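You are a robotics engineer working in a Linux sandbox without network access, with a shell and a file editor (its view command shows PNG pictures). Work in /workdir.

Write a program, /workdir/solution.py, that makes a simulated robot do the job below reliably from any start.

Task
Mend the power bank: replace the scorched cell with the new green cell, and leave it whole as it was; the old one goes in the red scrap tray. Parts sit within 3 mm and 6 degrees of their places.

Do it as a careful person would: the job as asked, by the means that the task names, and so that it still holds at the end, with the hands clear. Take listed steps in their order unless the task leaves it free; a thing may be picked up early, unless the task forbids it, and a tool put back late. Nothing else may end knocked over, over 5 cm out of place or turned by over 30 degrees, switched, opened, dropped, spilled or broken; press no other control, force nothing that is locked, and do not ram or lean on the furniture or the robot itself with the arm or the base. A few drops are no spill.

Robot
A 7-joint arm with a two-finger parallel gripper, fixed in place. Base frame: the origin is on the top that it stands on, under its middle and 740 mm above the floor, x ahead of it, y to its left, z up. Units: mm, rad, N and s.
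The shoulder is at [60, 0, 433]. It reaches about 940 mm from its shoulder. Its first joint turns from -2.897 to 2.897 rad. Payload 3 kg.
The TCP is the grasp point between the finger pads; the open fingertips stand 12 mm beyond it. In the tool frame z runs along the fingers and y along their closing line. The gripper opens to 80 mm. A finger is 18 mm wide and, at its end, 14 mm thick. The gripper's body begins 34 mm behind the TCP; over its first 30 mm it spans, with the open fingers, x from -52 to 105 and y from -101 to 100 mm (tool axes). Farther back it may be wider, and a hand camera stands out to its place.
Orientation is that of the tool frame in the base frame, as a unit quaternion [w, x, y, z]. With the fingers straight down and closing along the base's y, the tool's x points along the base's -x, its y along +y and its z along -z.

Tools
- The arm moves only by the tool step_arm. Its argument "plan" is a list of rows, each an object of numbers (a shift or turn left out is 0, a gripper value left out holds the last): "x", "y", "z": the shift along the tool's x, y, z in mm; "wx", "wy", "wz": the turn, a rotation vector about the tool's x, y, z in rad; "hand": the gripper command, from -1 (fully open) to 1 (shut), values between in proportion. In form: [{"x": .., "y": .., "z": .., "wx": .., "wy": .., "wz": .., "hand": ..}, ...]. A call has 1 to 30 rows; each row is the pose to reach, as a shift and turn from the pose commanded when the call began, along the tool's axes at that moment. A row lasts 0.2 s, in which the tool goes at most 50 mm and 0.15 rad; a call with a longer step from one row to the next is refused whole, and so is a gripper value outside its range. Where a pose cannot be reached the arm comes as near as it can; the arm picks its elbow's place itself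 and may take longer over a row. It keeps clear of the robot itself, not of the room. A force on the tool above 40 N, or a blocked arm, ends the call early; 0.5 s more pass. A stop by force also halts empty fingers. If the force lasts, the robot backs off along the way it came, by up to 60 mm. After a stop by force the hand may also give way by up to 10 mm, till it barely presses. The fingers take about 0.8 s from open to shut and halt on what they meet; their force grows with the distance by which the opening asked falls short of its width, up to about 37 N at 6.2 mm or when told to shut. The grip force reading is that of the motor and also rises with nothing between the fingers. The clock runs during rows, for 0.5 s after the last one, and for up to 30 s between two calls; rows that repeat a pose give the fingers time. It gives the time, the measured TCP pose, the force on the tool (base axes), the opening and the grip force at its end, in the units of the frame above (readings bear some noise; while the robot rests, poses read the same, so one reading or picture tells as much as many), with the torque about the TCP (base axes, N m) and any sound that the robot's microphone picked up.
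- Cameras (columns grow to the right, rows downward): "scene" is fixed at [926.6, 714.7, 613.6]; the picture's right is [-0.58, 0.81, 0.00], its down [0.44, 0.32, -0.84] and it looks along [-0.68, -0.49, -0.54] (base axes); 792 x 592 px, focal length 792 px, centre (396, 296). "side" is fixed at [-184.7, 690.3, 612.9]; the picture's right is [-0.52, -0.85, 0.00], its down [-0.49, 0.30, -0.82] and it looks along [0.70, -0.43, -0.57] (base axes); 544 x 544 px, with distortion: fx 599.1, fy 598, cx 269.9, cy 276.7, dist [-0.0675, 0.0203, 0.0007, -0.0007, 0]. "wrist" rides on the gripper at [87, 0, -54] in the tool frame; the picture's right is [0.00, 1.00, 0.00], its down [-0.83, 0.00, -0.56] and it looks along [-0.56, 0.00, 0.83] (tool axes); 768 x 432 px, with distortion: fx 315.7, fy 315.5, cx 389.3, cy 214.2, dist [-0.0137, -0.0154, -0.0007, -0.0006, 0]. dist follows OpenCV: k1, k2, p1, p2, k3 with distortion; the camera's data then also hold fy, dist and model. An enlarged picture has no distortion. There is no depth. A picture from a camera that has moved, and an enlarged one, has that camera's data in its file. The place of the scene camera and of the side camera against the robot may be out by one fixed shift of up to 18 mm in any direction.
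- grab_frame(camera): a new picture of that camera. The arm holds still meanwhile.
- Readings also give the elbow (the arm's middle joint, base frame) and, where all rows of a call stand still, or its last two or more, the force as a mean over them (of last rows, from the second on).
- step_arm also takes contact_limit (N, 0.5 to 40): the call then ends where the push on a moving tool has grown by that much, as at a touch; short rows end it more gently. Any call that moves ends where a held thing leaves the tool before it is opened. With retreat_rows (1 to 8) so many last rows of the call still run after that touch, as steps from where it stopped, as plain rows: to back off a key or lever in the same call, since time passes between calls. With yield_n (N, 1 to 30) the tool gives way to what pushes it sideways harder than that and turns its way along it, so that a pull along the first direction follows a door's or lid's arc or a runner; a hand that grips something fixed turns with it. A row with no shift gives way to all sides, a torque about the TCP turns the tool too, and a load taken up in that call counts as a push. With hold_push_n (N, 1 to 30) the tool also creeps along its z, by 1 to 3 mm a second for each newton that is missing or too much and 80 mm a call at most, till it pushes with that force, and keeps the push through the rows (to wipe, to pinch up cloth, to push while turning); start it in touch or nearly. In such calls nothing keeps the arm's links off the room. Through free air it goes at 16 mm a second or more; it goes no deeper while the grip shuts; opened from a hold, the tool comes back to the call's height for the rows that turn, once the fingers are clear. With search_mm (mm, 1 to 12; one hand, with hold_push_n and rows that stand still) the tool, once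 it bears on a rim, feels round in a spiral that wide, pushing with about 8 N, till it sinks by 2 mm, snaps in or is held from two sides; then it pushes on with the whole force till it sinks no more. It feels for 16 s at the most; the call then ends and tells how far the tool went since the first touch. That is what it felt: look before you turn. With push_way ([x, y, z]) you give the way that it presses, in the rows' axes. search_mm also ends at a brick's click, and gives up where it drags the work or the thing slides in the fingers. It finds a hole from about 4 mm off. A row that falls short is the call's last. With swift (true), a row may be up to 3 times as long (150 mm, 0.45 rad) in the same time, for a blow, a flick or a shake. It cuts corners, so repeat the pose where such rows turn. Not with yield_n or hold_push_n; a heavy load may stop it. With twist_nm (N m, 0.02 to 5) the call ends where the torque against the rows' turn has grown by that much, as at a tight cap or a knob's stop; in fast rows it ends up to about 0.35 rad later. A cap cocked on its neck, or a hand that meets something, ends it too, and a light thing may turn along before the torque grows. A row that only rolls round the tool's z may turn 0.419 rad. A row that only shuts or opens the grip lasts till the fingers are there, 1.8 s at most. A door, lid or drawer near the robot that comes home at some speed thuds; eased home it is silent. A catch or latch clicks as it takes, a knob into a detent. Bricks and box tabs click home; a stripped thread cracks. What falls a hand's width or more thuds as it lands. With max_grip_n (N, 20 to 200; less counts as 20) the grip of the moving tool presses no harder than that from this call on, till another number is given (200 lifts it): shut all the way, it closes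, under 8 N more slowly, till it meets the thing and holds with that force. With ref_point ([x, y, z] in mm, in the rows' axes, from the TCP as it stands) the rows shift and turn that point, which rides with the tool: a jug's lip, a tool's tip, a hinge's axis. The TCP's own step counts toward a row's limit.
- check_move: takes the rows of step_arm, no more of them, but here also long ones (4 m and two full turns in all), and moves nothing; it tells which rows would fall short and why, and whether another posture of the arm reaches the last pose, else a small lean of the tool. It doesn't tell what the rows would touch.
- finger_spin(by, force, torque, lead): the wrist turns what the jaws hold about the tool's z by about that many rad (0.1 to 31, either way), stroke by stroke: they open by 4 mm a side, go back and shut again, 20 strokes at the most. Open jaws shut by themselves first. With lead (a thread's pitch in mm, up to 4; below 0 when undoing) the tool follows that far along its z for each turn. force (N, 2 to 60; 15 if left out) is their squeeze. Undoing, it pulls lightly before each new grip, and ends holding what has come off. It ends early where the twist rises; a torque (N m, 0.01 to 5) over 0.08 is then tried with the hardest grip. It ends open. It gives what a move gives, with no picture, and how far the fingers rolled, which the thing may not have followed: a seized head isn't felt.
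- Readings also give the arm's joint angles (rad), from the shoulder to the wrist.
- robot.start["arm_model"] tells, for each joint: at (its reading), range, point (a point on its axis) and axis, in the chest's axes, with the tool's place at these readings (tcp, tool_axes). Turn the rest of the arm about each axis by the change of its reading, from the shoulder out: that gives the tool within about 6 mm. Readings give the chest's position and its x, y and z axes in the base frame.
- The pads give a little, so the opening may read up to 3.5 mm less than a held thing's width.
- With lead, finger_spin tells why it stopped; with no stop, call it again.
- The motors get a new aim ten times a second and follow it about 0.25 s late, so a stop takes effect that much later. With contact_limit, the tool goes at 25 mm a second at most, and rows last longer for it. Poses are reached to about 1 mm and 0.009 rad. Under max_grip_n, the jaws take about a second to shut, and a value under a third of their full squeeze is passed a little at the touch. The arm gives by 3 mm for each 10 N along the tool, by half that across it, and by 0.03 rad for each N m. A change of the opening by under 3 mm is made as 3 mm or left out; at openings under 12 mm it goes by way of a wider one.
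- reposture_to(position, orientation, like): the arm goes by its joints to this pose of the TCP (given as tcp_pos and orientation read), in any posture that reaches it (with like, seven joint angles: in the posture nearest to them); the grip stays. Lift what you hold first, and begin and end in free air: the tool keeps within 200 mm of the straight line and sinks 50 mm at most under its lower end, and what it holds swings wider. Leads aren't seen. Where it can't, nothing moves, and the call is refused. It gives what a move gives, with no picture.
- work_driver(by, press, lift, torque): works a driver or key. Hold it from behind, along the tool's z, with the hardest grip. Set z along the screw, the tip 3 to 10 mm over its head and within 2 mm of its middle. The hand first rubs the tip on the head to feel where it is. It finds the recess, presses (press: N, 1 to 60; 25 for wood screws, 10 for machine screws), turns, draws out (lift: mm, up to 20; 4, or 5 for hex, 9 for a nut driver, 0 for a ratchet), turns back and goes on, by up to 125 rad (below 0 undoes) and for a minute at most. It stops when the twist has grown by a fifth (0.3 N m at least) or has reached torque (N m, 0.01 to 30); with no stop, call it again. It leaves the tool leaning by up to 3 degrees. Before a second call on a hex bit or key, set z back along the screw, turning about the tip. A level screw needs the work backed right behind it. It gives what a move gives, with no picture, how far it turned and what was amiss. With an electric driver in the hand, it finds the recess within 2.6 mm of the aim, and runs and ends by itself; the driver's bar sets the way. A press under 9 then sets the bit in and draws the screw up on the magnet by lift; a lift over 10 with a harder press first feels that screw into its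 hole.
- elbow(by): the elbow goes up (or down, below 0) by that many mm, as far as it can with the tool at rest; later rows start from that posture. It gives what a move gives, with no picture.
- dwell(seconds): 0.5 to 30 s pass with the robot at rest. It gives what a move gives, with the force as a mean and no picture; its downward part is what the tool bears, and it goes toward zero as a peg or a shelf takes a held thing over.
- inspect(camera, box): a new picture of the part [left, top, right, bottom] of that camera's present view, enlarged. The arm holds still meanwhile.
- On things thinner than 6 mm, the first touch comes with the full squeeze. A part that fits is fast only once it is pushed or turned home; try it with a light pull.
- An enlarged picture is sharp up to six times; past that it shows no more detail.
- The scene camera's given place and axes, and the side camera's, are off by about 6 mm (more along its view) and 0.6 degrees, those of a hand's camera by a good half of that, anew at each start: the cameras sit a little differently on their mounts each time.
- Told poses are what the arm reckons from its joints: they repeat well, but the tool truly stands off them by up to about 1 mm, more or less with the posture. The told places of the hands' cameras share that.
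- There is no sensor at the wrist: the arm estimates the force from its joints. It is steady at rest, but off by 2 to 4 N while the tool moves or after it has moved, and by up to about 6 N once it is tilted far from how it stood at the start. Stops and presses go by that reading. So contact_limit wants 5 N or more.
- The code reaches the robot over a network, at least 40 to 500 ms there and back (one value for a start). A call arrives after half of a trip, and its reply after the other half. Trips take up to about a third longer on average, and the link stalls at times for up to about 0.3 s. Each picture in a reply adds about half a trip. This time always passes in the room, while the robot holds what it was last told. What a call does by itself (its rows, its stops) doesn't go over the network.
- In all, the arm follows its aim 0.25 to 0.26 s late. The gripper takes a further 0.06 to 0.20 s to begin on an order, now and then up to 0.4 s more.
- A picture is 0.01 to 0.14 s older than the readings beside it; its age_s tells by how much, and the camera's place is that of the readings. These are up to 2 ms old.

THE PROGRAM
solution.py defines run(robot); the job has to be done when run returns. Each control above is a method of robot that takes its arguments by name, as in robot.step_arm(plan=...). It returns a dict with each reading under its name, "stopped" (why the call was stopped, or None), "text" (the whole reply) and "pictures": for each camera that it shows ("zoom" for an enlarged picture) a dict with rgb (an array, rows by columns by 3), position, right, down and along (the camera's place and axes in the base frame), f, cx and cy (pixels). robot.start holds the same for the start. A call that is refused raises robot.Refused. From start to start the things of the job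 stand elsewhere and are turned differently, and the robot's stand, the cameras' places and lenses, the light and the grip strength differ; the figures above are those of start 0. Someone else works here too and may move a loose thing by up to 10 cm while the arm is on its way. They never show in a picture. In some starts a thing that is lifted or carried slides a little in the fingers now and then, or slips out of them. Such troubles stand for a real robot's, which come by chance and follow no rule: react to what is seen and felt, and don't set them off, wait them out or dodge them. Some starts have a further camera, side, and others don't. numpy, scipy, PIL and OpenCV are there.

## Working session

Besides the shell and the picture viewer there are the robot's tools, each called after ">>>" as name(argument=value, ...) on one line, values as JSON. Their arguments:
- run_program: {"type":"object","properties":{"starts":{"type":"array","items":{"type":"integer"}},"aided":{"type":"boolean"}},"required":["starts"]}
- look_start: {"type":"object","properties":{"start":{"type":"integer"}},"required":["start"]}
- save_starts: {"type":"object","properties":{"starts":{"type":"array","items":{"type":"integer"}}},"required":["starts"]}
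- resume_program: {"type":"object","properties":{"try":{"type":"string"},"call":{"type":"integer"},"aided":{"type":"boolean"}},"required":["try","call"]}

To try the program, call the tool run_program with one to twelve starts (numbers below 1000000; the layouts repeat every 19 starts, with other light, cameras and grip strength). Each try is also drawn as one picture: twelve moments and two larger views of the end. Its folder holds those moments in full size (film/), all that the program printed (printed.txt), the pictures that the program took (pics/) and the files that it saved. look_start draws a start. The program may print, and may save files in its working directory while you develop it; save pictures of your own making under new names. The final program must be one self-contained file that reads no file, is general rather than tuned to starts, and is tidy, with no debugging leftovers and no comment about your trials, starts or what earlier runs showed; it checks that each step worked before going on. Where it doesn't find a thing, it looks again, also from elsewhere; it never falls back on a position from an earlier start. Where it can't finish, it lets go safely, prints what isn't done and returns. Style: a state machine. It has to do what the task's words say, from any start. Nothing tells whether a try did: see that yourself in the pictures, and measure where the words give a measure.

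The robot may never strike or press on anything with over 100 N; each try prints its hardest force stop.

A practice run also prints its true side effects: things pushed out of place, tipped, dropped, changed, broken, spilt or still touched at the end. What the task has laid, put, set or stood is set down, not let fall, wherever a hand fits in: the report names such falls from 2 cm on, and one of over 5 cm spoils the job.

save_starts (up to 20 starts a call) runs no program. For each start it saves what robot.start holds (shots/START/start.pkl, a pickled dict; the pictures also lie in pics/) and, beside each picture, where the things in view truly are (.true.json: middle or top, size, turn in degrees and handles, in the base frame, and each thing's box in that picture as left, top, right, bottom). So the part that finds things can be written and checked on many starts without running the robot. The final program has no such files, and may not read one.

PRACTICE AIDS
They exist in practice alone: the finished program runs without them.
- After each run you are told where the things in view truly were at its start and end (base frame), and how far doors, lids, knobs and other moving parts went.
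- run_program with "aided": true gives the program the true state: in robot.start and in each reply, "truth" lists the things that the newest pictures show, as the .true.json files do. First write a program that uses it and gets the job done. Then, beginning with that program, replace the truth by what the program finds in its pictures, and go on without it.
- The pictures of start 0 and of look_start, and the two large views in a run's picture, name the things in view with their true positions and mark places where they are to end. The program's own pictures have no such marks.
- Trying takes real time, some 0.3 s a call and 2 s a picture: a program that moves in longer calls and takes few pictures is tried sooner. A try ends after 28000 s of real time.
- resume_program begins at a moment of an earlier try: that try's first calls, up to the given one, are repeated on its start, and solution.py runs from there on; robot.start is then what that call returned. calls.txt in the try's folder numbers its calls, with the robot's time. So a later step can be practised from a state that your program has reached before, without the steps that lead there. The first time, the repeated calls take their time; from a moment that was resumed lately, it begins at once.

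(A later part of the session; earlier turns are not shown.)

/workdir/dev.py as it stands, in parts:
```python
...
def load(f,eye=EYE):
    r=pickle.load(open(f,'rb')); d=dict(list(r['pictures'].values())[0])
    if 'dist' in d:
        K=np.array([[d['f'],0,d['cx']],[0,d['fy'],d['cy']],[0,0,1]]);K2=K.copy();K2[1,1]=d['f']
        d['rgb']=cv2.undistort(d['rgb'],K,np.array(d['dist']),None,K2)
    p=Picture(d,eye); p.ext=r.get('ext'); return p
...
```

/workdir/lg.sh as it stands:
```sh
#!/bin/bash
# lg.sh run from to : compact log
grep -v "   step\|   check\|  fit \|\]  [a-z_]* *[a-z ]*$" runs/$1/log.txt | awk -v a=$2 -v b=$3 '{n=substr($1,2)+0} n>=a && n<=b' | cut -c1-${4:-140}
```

```bash
cd /workdir && python3 - <<'E'
import pickle,glob
s=pickle.load(open(sorted(glob.glob('/workdir/shots/*/start.pkl'))[0],'rb')); print({k:(v if k not in('pictures','text','arm_model') else '..') for k,v in s.items()})
E
./lg.sh 027_start12 119 232 | grep -v "TRUTH\|INSERT"; ./lg.sh 027_start7 190 233 | grep -v "hold"
```

```text
{'stopped': None, 'text': '..', 'time_s': 0.0, 'tcp_pos': [246.1, 498.0, 317.7], 'orientation': [0.0, 0.0, 1.0, 0.0], 'contact_force': [0.0, 0.0, 0.0], 'torque': [0.0, 0.0, 0.0], 'grip_width': 80.0, 'grasp_force': 0.1, 'joint angles': [1.185, 0.103, 0.03, 2.257, -0.003, 0.782, 1.216], 'elbow': [101.2, 107.0, 739.0], 'chest position': [-0.1, -0.0, 433.1], 'chest axes': [[1.0, 0.0, 0.0], [0.0, 1.0, 0.0], [0.0, 0.0, 1.0]], 'pictures': '..', 'arm_model': '..'}
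[119]   found new cell [-237.27, -13.76, 15.22, 0.0, 0.0, 152.11]
[217]   grip [-13.74   0.     7.51   3.09   0.     0.55] [17.   26.    4.12]
[229]   hold [ 8.22  1.05 13.61] [   0.     20.53 -179.7 ]
[191]    TRUTH {'power bank lid': ([598.0, -240.0, 56.0], 135.0, 0)}
[193] SETBACK the lid has left the fingers
[193] FIT_LID
[196]    TRUTH {'green cell': ([486.0, -138.0, 45.0], 135.0, 0), 'power bank lid': ([544.0, -198.0, 43.0], 128.0, 25)}
[200]   found lid [105.77, 13.48, 55.78, -0.37, 25.35, -7.33]
[202]   grip [  0.     0.   -10.     0.     3.14   0.  ] [58.6 74.   0. ]
[212]    TRUTH {'power bank lid': ([544.0, -199.0, 79.0], 128.0, 25)}
[215]    TRUTH {'power bank lid': ([463.0, -138.0, 82.0], 135.0, 0)}
[215]   carry -> True [0.28, -0.01, 62.64, -0.15, 0.04, -0.1]
[223]    TRUTH {'power bank lid': ([463.0, -138.0, 49.0], 135.0, 0)}
[226]   found lid [-0.32, 0.32, 62.64, 0.0, 0.0, -0.05]
[226] FINAL_CHECK
[229]   found scrap tray [-185.0, 85.0, 6.0, 0.0, 0.0, 0.02]
[229]   tray_is_filled -> True
[232]   found lid [-0.23, 0.34, 62.64, 0.0, 0.0, -0.06]
```

```bash
cd /workdir && ls && wc -l src/*.py && cat src/d_arm.py
```

```text
__pycache__
build.sh
cal1.py
dev.py
devtail.py
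drops.sh
ed.py
ex1.py
ex10.py
ex11.py
ex2.py
ex3.py
ex4.py
ex5.py
ex6.py
ex7.py
ex8.py
ex9.py
geo.py
lg.sh
lib.py
mock.py
mont.py
pics
post.py
rep.py
runs
sf.py
shots
solution.py
src
st.sh
start0
tmp
   97 src/a_core.py
  101 src/b_shapes.py
  303 src/c_vision.py
  206 src/d_arm.py
  277 src/e_bench.py
  621 src/f_job.py
 1605 total


# ------------------------------------------------------------------------ arm

SHOULDER = np.array([60.0, 0.0, 433.0])
UPPER_ARM, FOREARM, WRIST_OFFSET = 327.0, 393.0, 88.0
WRIST = Pose([0, 0, -210])              # in the tool frame
FINGERTIP = 12.0                        # beyond the TCP
WIDE_OPEN = 80.0


class Setback(Exception):
    """A step went wrong; the program looks again and tries anew."""


def heading(pose):
    """The level direction in which the hand camera looks."""
    return np.arctan2(-pose.R[1, 0], -pose.R[0, 0])


def polar(pose):
    """Distance and bearing from the shoulder, and the last joint's rough turn."""
    x, y, _ = pose.p - SHOULDER
    bearing = np.arctan2(y, x)
    return np.array([np.hypot(x, y), bearing, wrap(heading(pose) - bearing - np.pi / 4)])


def strain(tool):
    """0 for a pose that the arm reaches with its elbow up, and more the less it does."""
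    wrist = tool @ WRIST
    radius, bearing, twist = polar(wrist)
    outward, sideways, up = turn(z=-bearing) @ tool.R[:, 2]
    pitch = np.arctan2(outward, -up)
    out = radius - WRIST_OFFSET * np.cos(pitch)
    down = SHOULDER[2] - wrist.p[2] + WRIST_OFFSET * np.sin(pitch)
    reach = np.hypot(out, down)
    corner = np.arccos(min((FOREARM ** 2 + reach ** 2 - UPPER_ARM ** 2) / (2 * FOREARM * reach), 1))
    fold = pitch + corner - np.arctan2(out, down) + 0.6 * abs(sideways)
    return (10 * max(fold - 0.34, 0) + max(270 - radius, radius - 720, 0) / 25
            + 3 * max(abs(twist) + 1.2 * np.arccos(min(-up, 1)) - 2.6, 0))


def leg(start, end, stride, swing):
    """Poses from start to end, round the shoulder and within the wrist's range."""
    a, b = polar(start), polar(end)
    spin = (b - a)[1:].sum()
    tilt = (Pose(R=start.R).inverse @ turn(z=-spin) @ Pose(R=end.R)).six[3:]
    length = np.linalg.norm([b[0] - a[0], (b[1] - a[1]) * max(a[0], b[0]), end.p[2] - start.p[2]])
    count = int(np.ceil(max(length / stride, (abs(spin) + np.linalg.norm(tilt)) / swing, 1)))
    poses = []
    for t in np.arange(1, count + 1) / count:
        radius, bearing, _ = a + t * (b - a)
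        xy = SHOULDER[:2] + radius * np.array([np.cos(bearing), np.sin(bearing)])
        R = turn(z=t * spin).R @ start.R @ turn(*(t * tilt)).R
        poses.append(Pose([*xy, start.p[2] + t * (end.p[2] - start.p[2])], R))
    return poses


def finger_points(opening, side):
    """Points on one finger, in the tool frame."""
    return np.array([[x, side * (opening / 2 + t * (14 + 0.4 * max(-z, 0))), z]
                     for z in (FINGERTIP, 5, -2, -10, -18, -26, -34)
                     for x in (-9, 0, 9) for t in (0, 0.5, 1)])


def both_fingers(opening):
    return np.r_[finger_points(opening, 1), finger_points(opening, -1)]


HAND_BODY = np.array(
    [[x, y, -34] for x in np.linspace(-52, 80, 8) for y in np.linspace(-102, 102, 23)]
    + [[105, y, -58] for y in np.linspace(-102, 102, 11)]
    + [[x, y, z] for x in (-52, 25, 105) for y in (-102, 0, 102) for z in (-70, -105)]
    + [[80 * np.cos(a), 80 * np.sin(a), z] for a in np.arange(8) * np.pi / 4 for z in (-170, -260)])


class Arm:
    """Moves the arm to absolute poses, and takes the hand camera's pictures."""

    def __init__(self, robot):
        self.robot = robot
        self.reading = robot.start
        self.aim = self.pose            # the commanded pose, which rows start from
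        self.opening = float(robot.start["grip_width"])
        self.eye = Eye()
        self.lens = Picture(robot.start["pictures"]["wrist"], self.eye)
        self.mount = self.pose.inverse @ self.lens.told
        self.offset = np.zeros(3)       # the true grasp point, in the tool frame
        self.load = None                # the part in the fingers
        self.hold = None                # its pose in the tool frame
        self.snapped = False            # whether a catch was last heard to close

    @property
    def pose(self):
        quaternion = np.roll(self.reading["orientation"], -1)
        return Pose(self.reading["tcp_pos"], Rotation.from_quat(quaternion).as_matrix())

    @property
    def width(self):
        return float(self.reading["grip_width"])

    def rows(self, poses):
        """The plan for the poses. Its turns run on smoothly past a half turn."""
        back, last, plan = self.aim.inverse, np.zeros(3), []
        for pose in poses:
            six = (back @ pose).six
            if np.linalg.norm(six[3:] - last) > np.pi:
                six[3:] -= 2 * np.pi * unit(six[3:])
            last = six[3:]
            plan.append(dict(zip(("x", "y", "z", "wx", "wy", "wz"), map(float, six))))
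        return plan

    def send(self, plan, **options):
        self.reading = self.robot.step_arm(plan=plan, **options)
        for line in self.reading["text"].splitlines():
            if line.startswith("heard"):
                for sound in re.findall(r"snap|pop", line):
                    self.snapped = sound == "snap"

    def step(self, poses, **options):
        """Run one call of rows. Tells whether it ended at a touch."""
        self.send(self.rows(poses), **options)
        stopped, pose = self.reading["stopped"], self.pose
        miss = (poses[-1].inverse @ pose).six
        if stopped or "out of reach" in self.reading["text"]:
            self.aim = pose
        elif np.linalg.norm(miss[:3]) > 1.5 or np.linalg.norm(miss[3:]) > 0.015:
            self.aim = poses[-1] if options else pose
        else:
            self.aim = poses[-1] @ Pose.of(0.3 * miss)
        if self.load and abs(self.width - self.load.width) > 6:
            part, self.load = self.load, None
            part.pose, part.views = pose @ self.hold, []
            raise Setback(f"the {part.name} has left the fingers")
        if stopped and "contact_limit" not in options:
            raise Setback(f"the arm was stopped: {stopped}")
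        if "out of reach" in self.reading["text"] and np.linalg.norm(miss[:3]) > 3:
            raise Setback("a pose is out of reach")
        return bool(stopped)

    def follow(self, *waypoints):
        """Go through free air, more gently with a load."""
        stride, swing = (25, 0.1) if self.load else (42, 0.14)
        poses = [self.aim]
        for waypoint in waypoints:
            poses += leg(poses[-1], waypoint, stride, swing) + [waypoint]
        for first in range(1, len(poses), 21):
            self.step(poses[first:first + 21])

    def can_follow(self, waypoints):
        poses = [self.aim]
        for waypoint in waypoints:
            poses += leg(poses[-1], waypoint, 150, 0.6)
        try:
            reply = self.robot.check_move(plan=self.rows(poses[1:]))
        except self.robot.Refused:
            return False
        return "short" not in reply["text"]

    def feel(self, shift, force, stride=1.5):
        """Move straight by the shift till a touch. Tells whether there was one."""
        count = int(min(np.ceil(np.linalg.norm(shift) / stride), 30))
        poses = [self.aim + np.multiply(shift, k / count) for k in range(1, count + 1)]
        return self.step(poses, contact_limit=force)

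    def settle(self, goal, tolerance):
        """Go to a nearby pose, and correct what the readings show to be off."""
        self.follow(goal)
        for _ in range(6):
            miss = goal.p - self.pose.p
            if (np.abs(miss @ goal.R) <= tolerance).all():
                return
            self.step([self.aim + miss * 0.5])

    def jaws(self, opening):
        if abs(opening - self.opening) > 0.1:
            self.send([{"hand": float(1 - 2 * opening / WIDE_OPEN)}])
            self.opening = opening

    def release(self, opening):
        part, self.load = self.load, None
        part.pose, part.views = self.pose @ self.hold, []
        self.jaws(opening)

    def look(self, points=None):
        """A picture of the hand camera, enlarged round the points if given."""
        size = self.lens.size
        low, high = np.zeros(2), size
        if points is not None:
            pixels = self.lens.project(points, self.pose @ self.mount @ self.eye.error)
            low, high = np.clip(pixels.min(0), 0, size), np.clip(pixels.max(0), 0, size)
        half = size * np.clip(((high - low + 12) / size).max(), 1 / 5, 1) / 2
        middle = np.clip((low + high) / 2, half, size - half)
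        box = [int(round(edge)) for edge in (*(middle - half), *(middle + half))]
        data = self.robot.inspect(camera="wrist", box=box)["pictures"]["zoom"]
        hand = self.pose @ Pose(self.offset)
        screens = [(Solid(finger_points(self.width + 1, side)), hand) for side in (1, -1)]
        if self.load:
            screens += [(solid, self.pose @ self.hold) for solid in self.load.shape]
        return Picture(data, self.eye, screens)

    def vantage(self, target, distance, yaw, pitch):
        """The tool pose from which the hand camera looks straight at the target."""
        tool = turn(z=yaw) @ HAND_DOWN @ turn(y=pitch)
        camera = tool @ self.mount
        return tool + (target - distance * camera.R[:, 2] - camera.p)
```

```bash
cd /workdir && cat src/e_bench.py
```

```text
# ---------------------------------------------------------------------- grips

# The tool's pose in the part's frame; the grip of least cost is the one to prefer.
Grip = namedtuple("Grip", "pose width opening cost")


def either_way(pose, width, opening, cost=0.0):
    """A grip from above at the pose, with the camera toward either end."""
    return [Grip(pose @ HAND_DOWN @ way, width, opening, cost) for way in (Pose(), HALF_TURN)]


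def lid_grips():
    for x, z, opening in product((0, 18, -18, 38, -38), (-10, 1), (74, 65)):
        cost = abs(x) / 50 + (z + 10) / 8 + (74 - opening) / 10
        yield from either_way(Pose([x, 0, z]), 58.6, opening, cost)


def strap_grips():
    """By its ends or across it; from aslant to right it when it has toppled; or just to shift it."""
    for opening in (60, 53):
        yield from either_way(Pose([0, 0, 3.6]), 47.0, opening, (60 - opening) / 10)
    for y in (0, 13, -13):
        yield from either_way(flat(0, y, 4.5, np.pi / 2), 14.5, 25, 1.5 + abs(y) / 13)
    plate = Pose([0, 0, -3])
    for side, pitch, (x, z) in product((1, -1), np.arange(0.2, 3.2, 0.07), [(3.5, 9.5), (7.8, 10.8)]):
        pose = plate @ turn(y=side * pitch) @ Pose([side * x, 0, z])
        yield from either_way(pose, 47.0, 56, 2 + 2 * pitch + x / 5)
    for y in (0, 13, -13, 22, -22):
        yield from either_way(plate @ turn(y=np.pi) @ flat(0, y, 10.5, np.pi / 2), 14.5, 25, 9)
    for pitch in (np.pi / 2, -np.pi / 2):
        yield from either_way(Pose([0, 0, -7.85]) @ turn(y=pitch) @ flat(0, 0, 7, np.pi / 2), 14.5, 25, 9)
        for y, z in product((17, -17, 24, -24), (10, 15)):
            yield from either_way(plate @ turn(y=pitch) @ flat(0, y, z, np.pi / 2), 5.0, 14, 8 + z / 10)


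# A finger is thicker than the gap between the cells, so in the bank a cell is
# held with the hand leaning outward and the tips just past the cell's middle.
CELL_RADIUS = 9.2
CELL_WIDTH = 17.0
BAY_LEAN = np.radians(22)
BAY_OPENING = 22.5
BAY_DEPTH = 2.7
BAY_GRIP_X = -4.0                       # between the clips and the strap's post


def lean(seat):
    return turn(x=-np.sign(seat.p[1]) * BAY_LEAN)


def bay_grips(seat):
    pose = lean(seat) @ Pose([BAY_GRIP_X, 0, FINGERTIP - BAY_DEPTH])
    return either_way(pose, CELL_WIDTH, BAY_OPENING, 1.5)


def cell_grips():
    """Grips that suit the bank, then others to shift a cell that leaves no room for those."""
    for roll, opening in [(0, 32), (0, 25), (0.12, 25), (-0.12, 25), (0.21, 24), (-0.21, 24)]:
        for x in (0, 4, -5):
            pose = turn(x=roll) @ Pose([BAY_GRIP_X + x, 0, FINGERTIP - 5 + 12 * abs(roll)])
            cost = 2 * abs(roll) + (32 - opening + abs(x)) / 20
            yield from either_way(pose, CELL_WIDTH, opening, cost)
    for seat in SEATS:
        yield from bay_grips(seat)
    for pitch in (0, 0.35, -0.35):
        slant = turn(y=pitch) @ Pose([0, 0, FINGERTIP - 4])
        for x in (0, 11, -11, 20, -20):
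            yield from either_way(Pose([x, 0, 0]) @ slant, CELL_WIDTH, 26, 3.5 + abs(x) / 40 + abs(pitch))
        for y in (0, 5, -5):
            yield from either_way(flat(0, y, 0, np.pi / 2) @ slant, 64.0, 74, 4 + abs(y) / 10 + abs(pitch))


# ------------------------------------------------------------------ the bench

Box = namedtuple("Box", "frame low high rounding", defaults=[0.0])

TABLE = Box(Pose(), (-900, -900, -500), (900, 900, 0))
BOARD = Box(Pose(), (-260, -165, -500), (260, 135, MAT))
FIXTURES = (
    [Box(Pose([x, y, 0]), (-4, -14, 0), (4, 14, 17)) for x in (-192, -148.5) for y in (9.5, -46.5, -102.5)]
    + [Box(Pose([165.5, y, 0]), (-6, -6, 0), (6, 6, 18)) for y in (-96, -63)])
LEAFLET_ZONE = Box(Pose([0, -172, 0]) @ turn(x=0.58), (-340, -300, -50), (340, 0, 350))
VISE_BOXES = [Box(Pose(), (x0, -y, 0), (x1, y, top)) for x0, x1, y, top in [
    (-80, 80, 45, 20), (-73, 73, 18, 34),                       # foot and jaws
    (-57, 57, 30, 36), (-56, -23, 27, 44),                      # case and circuit board
    (-20, -6, 27, 52), (39, 52, 27, 52), (26, 36, 5, 52)]]      # clips and post
TRAY_WALLS = [Box(Pose(), (x0, y0, 0), (x1, y1, 26)) for x0, x1, y0, y1 in
              [(-58, -53, -35, 35), (53, 58, -35, 35), (-58, 58, -35, -31), (-58, 58, 31, 35)]]
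TRAY_FLOOR = 4.0
TRAVEL_FLOOR = 40.0                     # above whatever may lie on the board
BLIND_FLOOR = 300.0                     # above whatever may stand on the table


def placed(boxes, pose):
    return [box._replace(frame=pose @ box.frame) for box in boxes]


def clearance(points, boxes):
    """The least distance of each set of points from the boxes, negative inside one."""
    least = np.full(points.shape[:-2], np.inf)
    columns = points.reshape(-1, 3).T
    for box in boxes:
        low, high = np.array([box.low, box.high], float)[..., None]
        local = box.frame.R.T @ (columns - box.frame.p[:, None])
        outside = np.abs(local - (low + high) / 2) - (high - low) / 2
        distance = np.sqrt((np.maximum(outside, 0) ** 2).sum(0)) + np.minimum(outside.max(0), 0)
        least = np.minimum(least, distance.reshape(points.shape[:-1]).min(-1) - box.rounding)
    return least


def rolled_up(pose, up=UP):
    """The pose turned about its own x till its z is nearest to `up`."""
    y = unit(np.cross(up, pose.R[:, 0]))
    return Pose(pose.p, np.c_[pose.R[:, 0], y, np.cross(pose.R[:, 0], y)])


def headroom(tool, opening):
    """How high the lowest point of the hand is."""
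    return (tool @ np.r_[HAND_BODY, both_fingers(opening)])[:, 2].min()


class Bench:
    """Where things are, and which ways and places are free."""

    def __init__(self, arm):
        self.arm = arm
        self.board = None
        self.bank = None
        leaning = [turn(y=0.35), turn(y=-0.35)]
        askew = [turn(x=0.45), turn(x=-0.45)]
        fallen = [turn(y=1.45), turn(y=-1.45), turn(y=np.pi)]
        self.lid = Part("lid", LID, lid_grips(), leaning + askew, LID_HOME)
        self.strap = Part("strap", STRAP, strap_grips(), fallen + askew, STRAP_HOME)
        self.old = Part("scorched cell", cell_shape("brown"), cell_grips(), leaning)
        self.new = Part("new cell", cell_shape("green"), cell_grips(), leaning)
        self.tray = Part("scrap tray", TRAY)
        self.blocked = []               # places where something unknown was met

    def is_cell(self, part):
        return part in (self.old, self.new)

    def sound_cells(self):
        """The poses of the bank's cells that are not known to be scorched."""
        return [self.bank @ seat for seat in SEATS if seat is not self.new.home]

    def obstacles(self, target=None):
        """Boxes round all that is known, but for the part to be gripped and the load."""
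        if self.board is None:
            return []
        boxes = placed(FIXTURES + [LEAFLET_ZONE], self.board) + placed(VISE_BOXES, self.bank)
        boxes += [Box(pose, (-25, 0, 0), (25, 0, 0), CELL_RADIUS) for pose in self.sound_cells()]
        for part in (self.lid, self.strap, self.old, self.new, self.tray):
            if part.pose is None or part in (target, self.arm.load):
                continue
            if part is self.tray and target and span(target.pose.p, part.pose.p) < 60:
                boxes += placed(TRAY_WALLS, part.pose)
            else:
                boxes.append(Box(part.pose, part.low, part.high))
        return boxes

    def over_bank(self, part):
        """Whether any of the part lies on the vise."""
        outline = (self.bank.inverse @ part.pose) @ box_points(part.low, part.high)
        return clearance(outline * [1, 1, 0], VISE_BOXES[:1]) < 2

    def is_home(self, part, slack=4.0):
        """Whether the part is so near its place in the bank, and the right way round."""
        local = (self.bank @ part.home).inverse @ part.pose
        if self.is_cell(part):
            local = rolled_up(local)
        elif part is self.strap and local.R[0, 0] < 0:
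            local = local @ HALF_TURN
        corners = box_points(part.low, part.high, 200)
        return np.linalg.norm(local @ corners - corners, axis=1).max() < slack

    def hand_points(self):
        points = [HAND_BODY, both_fingers(self.arm.width)]
        if self.arm.load:
            points.append(self.arm.hold @ box_points(self.arm.load.low, self.arm.load.high))
        return np.concatenate(points)

    def room_for_hand(self, tools, opening, boxes):
        """The least gap round the fingers at these tool poses, or None where the hand can't be.

        The hand's body and the ground are known with a margin, so their gaps count thrice.
        """
        fingers, body = (np.concatenate([tool @ points for tool in tools])
                         for points in (both_fingers(opening), HAND_BODY))
        ground = placed([BOARD, TABLE], self.board)
        rest = min(clearance(body, boxes + ground), clearance(fingers, ground))
        return min(clearance(fingers, boxes), 3 * rest) if rest > 0.3 else None

    def route(self, goal, *then):
        """The lowest free way to the goal from which the arm can go on, or None."""
        if abs(polar(goal)[2]) > np.radians(155):
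            return None
        start, hand, boxes = self.arm.aim, self.hand_points(), self.obstacles()
        floor, checks = BLIND_FLOOR if self.board is None else TRAVEL_FLOOR, 0
        for height in np.arange(min(start.p[2], goal.p[2]), 420, 8):
            a = start.at_height(max(start.p[2], height))
            for b in [goal, goal.at_height(height)] if height > goal.p[2] else [goal]:
                swept = np.concatenate([pose @ hand for pose in [a] + leg(a, b, 15, 0.15)])
                if swept[:, 2].min() < floor or clearance(swept, boxes) < 7:
                    continue
                way = ([a] if height > start.p[2] else []) + ([goal] if b is goal else [b, goal])
                if self.arm.can_follow(way + list(then)):
                    return way
                checks += 1
                if checks > 1:
                    return None
        return None

    def view(self, target, distance, yaw=None, pitch=0.5):
        """Bring the hand camera over the target, as near to the wish as it can be."""
        yaw = heading(self.arm.aim) if yaw is None else yaw
        hand, boxes, options = self.hand_points(), self.obstacles(), []
        for swing, nod, farther in product(np.arange(-5, 7) * np.pi / 6, (0, -0.25, 0.25, -0.5), (0, 50)):
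            pose = self.arm.vantage(target, distance + farther, yaw + swing, pitch + nod)
            options.append((abs(swing) + 4 * abs(nod) + farther / 40 + 2 * strain(pose), pose))
        for pose in cheapest_first(options)[:40]:
            points = pose @ hand
            if points[:, 2].min() > TRAVEL_FLOOR and clearance(points, boxes) > 15:
                way = self.route(pose)
                if way:
                    return self.arm.follow(*way)
        raise Setback("there is no place to look from")

    def set_down_postures(self, part):
        """How the hand can set the held part on level 0 and how it will then lie, upright first."""
        tool = self.arm.hold.inverse
        for side in np.array([0, 1, -1, 2]) * np.pi / 2:
            for slant, gap in product((0, 0.1, -0.1, 0.2, -0.2, 0.3, -0.3), (0, 3)):
                posture = part.resting(turn(y=side + slant), gap)
                if headroom(posture @ tool, part.width + 14) > 1:
                    yield posture, part.resting(turn(y=side), 0)
                    break

    def stands(self, part):
        """Level tops for the part, each with the obstacles there and its cost.

        On the parked lid the hand has room to lean, as it must to right the strap.
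        """
        yield Box(self.board @ Pose([0, 0, MAT]), (-252, -140), (252, 127)), self.obstacles(), 0
        if part is self.strap and self.lid.pose.tilt < 0.03:
            yield Box(self.lid.pose, (-50, -27), (50, 27)), self.obstacles(self.lid), 100

    def free_places(self, part, posture, lying):
        """Where the held part can be set down, each with the tool's pose to take it up again."""
        reserved = list(self.blocked)
        if part is not self.new and self.new.pose is not None:
            reserved.append(Box(self.new.pose, (-50, -35, -9), (50, 35, 9)))
        tool = posture @ self.arm.hold.inverse
        grip = min((grip for grip in part.grips if headroom(lying @ grip.pose, grip.opening) > 1),
                   key=lambda grip: grip.cost - (grip is part.grip)
                   + 0.01 * angle_between(tool, lying @ grip.pose))
        tools = tool, lying @ grip.pose
        outline = lying @ box_points(part.low, part.high, 12)
        bodies = [(outline, 1), (tools[0] @ both_fingers(min(part.width + 14, WIDE_OPEN)), 1),
                  (tools[1] @ both_fingers(grip.opening), 1), *((tool @ HAND_BODY, 3) for tool in tools)]
        options = []
        for (top, boxes, cost), yaw in product(self.stands(part), np.arange(-3, 5) * np.pi / 4):
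            spots = np.array(list(product(range(-240, 241, 12), range(-120, 121, 12), [0])))
            there = (spots[:, None] + turn(z=yaw) @ outline)[..., :2]
            gaps = np.where(((there > top.low) & (there < top.high)).all((1, 2)), 22.0, 0.0)
            for points, weight in bodies:
                spots, gaps = spots[gaps > 5], gaps[gaps > 5]
                there = top.frame @ (spots[:, None] + turn(z=yaw) @ points)
                gaps = np.minimum(gaps, weight * clearance(there, boxes + reserved))
            for spot, gap in zip(spots[gaps > 5], gaps[gaps > 5]):
                place = top.frame @ flat(*spot, yaw)
                if not any(strain(place @ tool) for tool in tools):
                    far = span(place.p, self.bank.p) + 0.3 * span(place.p, self.arm.aim.p)
                    near_edge = max(-30 - spot[1], spot[1] - 70, 0)
                    options.append((cost + far + 2 * near_edge + 40 * abs(yaw) - 7 * gap,
                                    (place @ posture, place @ tools[1])))
        return cheapest_first(options)
```

```bash
cd /workdir && cat src/f_job.py | head -420
```

```text
# ------------------------------------------------------------- handling parts

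HOVER = 45.0                            # the last look is from this far back
CARRY_HEIGHT = TRAVEL_FLOOR - MAT + 3
LOOSE = [8, 8, 4, 0.05, 0.1, 0.2]       # how unsure a spotted pose is
FALLEN = [8, 8, 8, 0.3, 0.3, 0.2]       # and that of a part that may have fallen
IN_HAND = [4, 1, 4, 0.03, 0.2, 0.03]    # how a part may shift in the fingers


class Handling(Bench):
    """Finding, taking and setting down parts."""

    def __init__(self, arm):
        super().__init__(arm)
        self.misses = []                # the tool poses of grips that have failed

    def freedom(self, part, spread):
        return np.multiply(spread, [1, 1, 1, not self.is_cell(part), 1, 1])

    def surroundings(self, part, pose, margin):
        return pose @ box_points(part.low - [margin, margin, 0], part.high + [margin, margin, 0], 200)

    def candidates(self, pictures, part, frame, half_size, pitch):
        """Fits of the part to pictures, the best first. It may have fallen on other things."""
        spots = []
        for rise in [0] if part is self.tray else range(0, 61, 12):
            level = self.board.p[2] + MAT + part.middle[2] - part.low[2] + rise
            plan = Plan(pictures, frame, half_size, level, pitch)
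            base, limits = (self.board, (380, 240)) if rise < 30 else (self.bank, (110, 80))
            local = base.inverse @ plan.points
            allowed = (np.abs(local[..., :2]) < limits).all(2) & (local[..., 1] > -185)
            spots += [(-score, pose) for score, pose in plan.spot(part.shape, allowed)]
        fits, tried = [], []
        for spot in cheapest_first(spots):
            sight = unit(spot.p - pictures[0].camera.p)
            if all(np.linalg.norm(np.cross(sight, spot.p - other)) > 12 for other in tried):
                tried.append(spot.p)
                for posture in part.postures:
                    fit = fit_shape(pictures, part.shape, spot @ posture @ Pose(-part.middle),
                                    self.freedom(part, FALLEN), 8)
                    if self.may_be(part, fit.pose, pictures):
                        fits.append(fit)
            if len(tried) == 5 or any(fit.support > 0.8 for fit in fits):
                break
        return sorted(fits, key=lambda fit: -fit.support)

    def may_be(self, part, pose, pictures):
        """Rules out sunken poses, other colours, and the bank's sound cell."""
        depth = -clearance(pose @ part.points, placed([BOARD, TABLE], self.board))
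        twins = self.sound_cells() if part is self.new else []
        return (depth < (5 if len(pictures) > 1 else 18)
                and has_colours(pictures[0], part.shape, pose)
                and (part is not self.strap or has_strap_face(pictures[0], pose))
                and all(np.linalg.norm(twin.p - pose.p) > 12 for twin in twins))

    def study(self, part, guess):
        """Look closely at where the part should be, if need be from two sides.

        Tells whether it is there or near by.
        """
        arm, distance = self.arm, 130 + part.high[0] + 30 * bool(self.arm.load)
        self.view(guess.p, distance)
        views = [arm.look(self.surroundings(part, guess, 30))]
        fit = fit_shape(views, part.shape, guess, self.freedom(part, LOOSE))
        if not (fit.support > 0.75 and self.levelled(part, fit.pose)
                and self.may_be(part, fit.pose, views)):
            views = [arm.look()]
            aside = heading(arm.aim) - np.sign(polar(arm.aim)[2]) * np.pi / 2
            self.view(guess.p, distance, aside, 0.1)
            views.append(arm.look())
            fits = self.candidates(views, part, flat(*guess.p), (130, 130), 1.5)
            if not fits or fits[0].support < 0.45:
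                return False
            fit = fits[0]
        pose = self.levelled(part, fit.pose) or fit.pose
        if not self.is_cell(part) and pose.R[:, 0] @ (part.pose or guess).R[:, 0] < 0:
            pose = pose @ HALF_TURN
        part.pose, part.views = (part is self.lid and face_lid(views[0], pose)) or pose, views
        return True

    def overviews(self):
        """Pictures of the whole board from one place after another."""
        for x, y, yaw in [(-120, 0, np.pi / 2), (120, 0, np.pi / 2), (-220, 40, 0),
                          (220, 40, np.pi), (0, 60, -np.pi / 2)]:
            self.view(self.board @ [x, y, MAT], 330, self.board.yaw + yaw)
            yield self.arm.look()

    def find(self, part):
        """Find the part where it was, or else anywhere on and round the board."""
        if part.pose is not None and self.study(part, part.pose):
            return
        for picture in self.overviews():
            for fit in self.candidates([picture], part, self.board, (380, 240), 2.0)[:1]:
                if fit.support > 0.3 and self.study(part, fit.pose):
                    return
        raise Setback(f"the {part.name} is not to be found")

    def confirm(self, part):
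        """Check from where the hand is that the part has stayed, and refine its pose."""
        views = [self.arm.look(self.surroundings(part, part.pose, 12))]
        level = self.levelled(part, part.pose)
        if level:
            fit = fit_shape(views, part.shape, level, [3, 3, 0, 0, 0, 0.1], 4)
        else:
            views += part.views[:2]
            fit = fit_shape(views, part.shape, part.pose, self.freedom(part, [3, 3, 3, 0.1, 0.1, 0.1]), 4)
        if fit.support < 0.4:
            part.views = []
            raise Setback(f"the {part.name} is not where it was expected")
        part.pose, part.views = fit.pose, views

    def levelled(self, part, pose):
        """The pose made exact, if the part lies flat on the board or in its place; else None."""
        pose = rolled_up(pose) if self.is_cell(part) else pose
        heights = [MAT - part.low[2]]
        if part.home and span(pose.p, (self.bank @ part.home).p) < 5:
            heights.append(part.home.p[2])
        for z in self.bank.p[2] + np.array(heights):
            if abs(pose.p[2] - z) < 2.5 and pose.tilt < 0.05:
                return flat(*pose.p[:2], z, pose.yaw)
        return None

    def sight_bank(self):
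        """The pose of the open bank, as it looks from where the hand is."""
        fit = fit_shape([self.arm.look(self.bank @ VISE[0].points)], OPEN_BANK, self.bank,
                        [1, 1, 0, 0, 0, 0.015 * (self.arm.load is not self.lid)], 4)
        if fit.support < 0.55 or span(fit.pose.p, self.bank.p) > 2.5:
            self.find_bank()
            raise Setback("the vise was not where it was expected")
        return fit.pose

    def find_bank(self):
        """Find the vise anew, and with it what lies on it."""
        for distance, swing in [(260, 0), (360, np.pi / 2), (360, -np.pi / 2)]:
            self.view(self.bank.p, distance, heading(self.arm.aim) + swing)
            picture = self.arm.look()
            plan = Plan([picture], self.bank, (220, 220), self.bank.p[2] + 20, 2.0)
            near = np.linalg.norm(plan.points - self.bank.p, axis=2) < 115
            for guess in [self.bank] + [pose for _, pose in plan.spot(VISE, near)]:
                yaw = self.bank.yaw + wrap(guess.yaw - self.bank.yaw, np.pi)
                fit = fit_shape([picture], OPEN_BANK, flat(*guess.p[:2], self.bank.p[2], yaw),
                                [8, 8, 0, 0, 0, 0.2], 10)
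                if fit.support > 0.75:
                    for part in (self.lid, self.strap, self.old, self.new):
                        if part.pose is not None and self.over_bank(part):
                            part.pose = fit.pose @ self.bank.inverse @ part.pose
                    self.bank = fit.pose
                    return

    def measure_hold(self):
        """See how the part sits in the fingers; an unclear picture changes nothing."""
        arm, part = self.arm, self.arm.load
        guess = arm.pose @ arm.hold
        picture = arm.look(self.surroundings(part, guess, 5))
        lengthwise = abs(arm.hold.R[0, 0]) > 0.5
        spread = self.freedom(part, IN_HAND if lengthwise else [1, 4, 4, 0, 0.03, 0.03])
        fit = fit_shape([picture], part.shape, guess, spread, 4)
        for pitch in (0, 0.25, -0.25):
            if fit.support < 0.65:
                other = fit_shape([picture], part.shape, arm.pose @ turn(y=pitch) @ arm.hold, spread, 10)
                if other.support > fit.support + 0.15:
                    fit = other
        if fit.support > 0.4:
            hold = arm.pose.inverse @ fit.pose
            arm.hold = rolled_up(hold, -UP) if self.is_cell(part) else hold

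    def grasp_pose(self, part, grip):
        pose = rolled_up(part.pose) if self.is_cell(part) else part.pose
        return pose @ grip.pose @ Pose(-self.arm.offset)

    def approach(self, part, grips):
        """Go to just above the part, for the best grip that is free and in reach."""
        arm, boxes, options = self.arm, self.obstacles(part), []
        for grip in grips:
            grasp = self.grasp_pose(part, grip)
            if grasp.R[2, 2] > -0.65:
                continue
            hover = grasp @ Pose([0, 0, -HOVER])
            hover += UP * max(TRAVEL_FLOOR + 2 - headroom(hover, arm.width), 0)
            tools = [pose @ Pose(arm.offset) for pose in [hover] + leg(hover, grasp, 8, 1)]
            gap = self.room_for_hand(tools, grip.opening, boxes)
            if gap is not None and gap > (-8 if self.over_bank(part) else 0.5):
                near = [miss for miss in self.misses if np.linalg.norm(miss.p - grasp.p) < 50]
                alike = [miss for miss in near if np.linalg.norm(miss.p - grasp.p) < 7
                         and abs(miss.R[:, 1] @ grasp.R[:, 1]) > 0.95]
                risk = max(4 - gap, 0) * (1 + len(near)) + 3 * len(alike)
                reversal = bool(part.grip) and grip.pose.R[0, 0] * part.grip.pose.R[0, 0] < 0
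                cost = grip.cost + risk + 2 * strain(grasp) + 0.9 * reversal + 0.1 * abs(polar(grasp)[2])
                options.append((cost, (grip, hover, grasp)))
        for grip, hover, grasp in cheapest_first(options):
            way = self.route(hover, grasp)
            if way:
                arm.follow(*way)
                return grip
        raise Setback(f"there is no way to grip the {part.name}")

    def grasp(self, part, grip):
        """From above the part: go down round it and shut the fingers."""
        arm, grasp = self.arm, self.grasp_pose(part, grip)
        self.misses.append(grasp)
        part.views = []
        arm.jaws(grip.opening)
        back = grasp @ Pose([0, 0, (grip.pose.inverse @ part.points)[:, 2].min() - FINGERTIP - 4])
        arm.follow(back)
        if not arm.feel(grasp.p - back.p, 7, 3):
            arm.settle(grasp, (1.5, 0.6, 0.5))
        elif np.linalg.norm(arm.pose.p - grasp.p) < 2:
            arm.step([arm.pose + UP * 0.6])
        else:
            raise Setback(f"the fingers met something on the way to the {part.name}")
        arm.jaws(0)
        if abs(arm.width - grip.width) > 3:
            arm.jaws(grip.opening)
            raise Setback(f"the fingers missed the {part.name}")
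        self.misses.pop()
        part.width = arm.width
        arm.load, arm.hold = part, Pose(arm.offset) @ grip.pose.inverse
        arm.snapped = False
        arm.follow(arm.pose)

    def lift(self, height):
        """Draw the held part straight up, out of its catch if it has one."""
        self.arm.step([self.arm.aim + UP * z for z in np.arange(1, 9) * 1.5])
        self.arm.follow(self.arm.aim + UP * (height - 12))
        self.measure_hold()

    def take(self, part):
        """Pick up a part that has just been found."""
        grip = self.approach(part, part.grips)
        self.confirm(part)
        lowest = (part.pose @ part.points)[:, 2].min()
        self.grasp(part, grip)
        self.lift(max(TRAVEL_FLOOR + 3 - lowest, 18))

    def carry(self, pose, height, *then):
        """Bring the held part to so high over the pose. Tells whether there is a way."""
        tool = pose @ self.arm.hold.inverse
        way = self.route(tool + UP * height, tool, *then)
        if way:
            self.arm.follow(*way)
            self.measure_hold()
        return bool(way)

    def set_down(self, pose, opening):
        """From above the pose: lower the held part till it bears, and let go."""
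        arm, part = self.arm, self.arm.load
        tool = pose @ arm.hold.inverse
        arm.follow(tool.at_height(arm.aim.p[2]))
        if not arm.feel(UP * (tool.p[2] + 6 - arm.aim.p[2]), 7, 5):
            arm.feel(-UP * 14, 5)
        if arm.pose.p[2] > tool.p[2] + 7:
            self.blocked.append(Box(pose, part.low, part.high))
            arm.follow(tool + UP * (CARRY_HEIGHT + 15))
            raise Setback(f"something is in the way of the {part.name}")
        self.let_go(opening)

    def let_go(self, opening):
        arm = self.arm
        arm.step([arm.pose + UP * 0.3])
        arm.release(opening)
        arm.follow(arm.aim @ Pose([0, 0, -HOVER]))

    def park(self):
        """Set the held part down on a free place of the board."""
        part = self.arm.load
        for posture, lying in self.set_down_postures(part):
            tried = []
            for pose, regrasp in self.free_places(part, posture, lying):
                if len(tried) < 25 and all(span(pose.p, other.p) > 35 or angle_between(pose, other) > 0.1
                                           for other in tried):
                    if self.carry(pose, CARRY_HEIGHT, regrasp):
                        return self.set_down(pose, min(part.width + 14, WIDE_OPEN))
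                    tried.append(pose)
        raise Setback(f"there is no place for the {part.name}")

    def press_home(self, part):
        """Press on the middle of the lid or strap with the shut fingertips."""
        arm = self.arm
        self.approach(part, either_way(Pose([0, 0, FINGERTIP]), 0, 0))
        arm.jaws(0)
        arm.feel(-UP * (HOVER - 6), 7, 5)
        arm.feel(-UP * 22, 28, 1.0)
        arm.follow(arm.aim + UP * HOVER)
        part.views = []


# -------------------------------------------------------------------- the job

CALIBRATION_VIEWS = [                   # wrist turn, pitch, sidestep, distance
    (-1.7, 0.5, 80, 190), (-0.9, 0.0, -80, 170), (0.0, 0.5, -100, 170), (0.0, -0.1, 90, 170),
    (1.0, 0.3, 0, 150), (1.8, 0.0, 60, 170), (1.8, 0.55, -70, 200)]
LID_CLEAR = 33.0                        # so high over its place a part is clear of the bank
STRAP_CLEAR = 19.0
NUDGES = [(0, 0), (0.5, 0.6), (-0.5, -0.6), (0, 0), (0.7, -0.5), (-0.7, 0.5),
          (0, 1.2), (0, -1.2), (1.5, 0), (-1.5, 0)]


class Job(Handling):
    """The state machine. Each state does one step and names the next one."""

    STEPS = {
        "survey": "finding the power bank",
        "calibrate": "measuring the power bank",
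        "take_stock": "finding the new cell and the scrap tray",
        "remove_lid": "taking off the lid",
        "read_bay": "telling which cell is scorched",
        "remove_strap": "taking off the strap",
        "scrap_old_cell": "putting the scorched cell in the scrap tray",
        "insert_new_cell": "putting in the new cell",
        "fit_strap": "putting the strap back",
        "fit_lid": "putting the lid back",
        "final_check": "checking the result",
    }
    TRIES = 14

    def __init__(self, robot):
        super().__init__(Arm(robot))
        self.robot = robot

    def run(self):
        state, tries = "survey", Counter()
        while state != "done" and tries[state] < self.TRIES:
            tries[state] += 1
            try:
                state = getattr(self, state)()
            except (Setback, self.robot.Refused) as trouble:
                print(f"While {self.STEPS[state]}: {trouble}.")
                self.back_off()
        self.withdraw()
        if state == "done":
            print("The power bank is mended and the scorched cell is in the scrap tray.")
        else:
            names = list(self.STEPS)
            print("Not done:", "; ".join(self.STEPS[name] for name in names[names.index(state):]))

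    def back_off(self):
        """After a setback: rise clear of everything, keeping what is held."""
        arm = self.arm
        lowest = (arm.pose @ self.hand_points())[:, 2].min()
        if lowest < 70:
            with suppress(Setback, self.robot.Refused):
                arm.follow(arm.pose @ Pose([0, 0, -min(70 - lowest, 25)]) + UP * max(45 - lowest, 0))

    def withdraw(self):
        """Set down whatever is still held, and take the hand away."""
        arm = self.arm
        for _ in range(3):
            with suppress(Setback, self.robot.Refused):
                if arm.load:
                    self.park()
                break
            self.back_off()
        with suppress(Setback, self.robot.Refused):
            if arm.load:
                arm.feel(-UP * arm.pose.p[2], 7, 5)
                self.let_go(min(arm.width + 10, WIDE_OPEN))
            arm.follow(arm.aim.at_height(max(arm.aim.p[2], 220)))

    # The states, in their order.

    def survey(self):
        """Find the closed bank and which way it points."""
        arm = self.arm
        arm.jaws(WIDE_OPEN)
        for rough in self.sightings():
            self.view(rough.p, 250, polar(rough)[1], 0.45)
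            picture = arm.look().balance()
            for guess in spot_closed_bank(picture)[:1]:
                picture = arm.look(self.surroundings(self.lid, guess, 20))
                fit = fit_shape([picture], LID, guess, [10, 10, 5, 0, 0, 0.2], 12)
                lid = face_lid(picture, fit.pose)
                if fit.support > 0.5 and lid:
                    self.board = self.bank = lid @ LID_HOME.inverse
                    self.lid.pose = lid
                    return "calibrate"
        raise Setback("no power bank is in sight")

    def sightings(self):
        """Rough places of the lid: from the fixed cameras, then from a sweep of the hand's."""
        for name in ("scene", "side"):
            if name in self.robot.start["pictures"]:
                data = self.robot.grab_frame(camera=name)["pictures"][name]
                yield from spot_closed_bank(Picture(data, Eye()).balance())[:1]
        for bearing in np.radians([30, -30, 80, -80]):
            target = flat(*SHOULDER[:2], 0, bearing) @ [450, 0, 0]
            self.view(target, 480, bearing, 0.45)
            yield from spot_closed_bank(self.arm.look().balance())[:1]

    def calibrate(self):
        """Fit the hand camera's error and the bank's pose to views from all round."""
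        pictures, bearing = [], polar(self.bank)[1]
        for twist, pitch, sidestep, distance in CALIBRATION_VIEWS:
            yaw = bearing + np.pi / 4 + twist
            target = (self.bank @ LID_HOME).p + turn(z=yaw) @ [0, sidestep, 0]
            self.view(target, distance, yaw, pitch)
            pictures.append(self.arm.look(self.bank @ box_points((-85, -50, MAT), (85, 50, 50), 200)))
        fit = Fit(self.bank, 0)
        for shape, reach in [(CLOSED_BANK[2:3], 22), (CLOSED_BANK, 6), (CLOSED_BANK, 2)]:
            fit = fit_shape(pictures, shape, fit.pose,
                            [8, 8, 6, 0, 0, 0.05, 5, 5, 5, 0.01, 0.01, 0.01], reach)
        if fit.support < 0.6:
            self.arm.eye.error = Pose()
            self.find_bank()
            raise Setback("the views of the bank don't agree")
        self.board = self.bank = fit.pose
        for part in (self.lid, self.strap):
            part.pose = self.bank @ part.home
        return "take_stock"

    def take_stock(self):
        """Make sure of the new cell and the tray before the bank is opened."""
        for picture in self.overviews():
            for part in (self.new, self.tray):
                if part.pose is None:
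                    fits = self.candidates([picture], part, self.board, (380, 240), 2.0)
                    if fits and fits[0].support > 0.5:
                        part.pose = fits[0].pose
            if self.new.pose is not None and self.tray.pose is not None:
```

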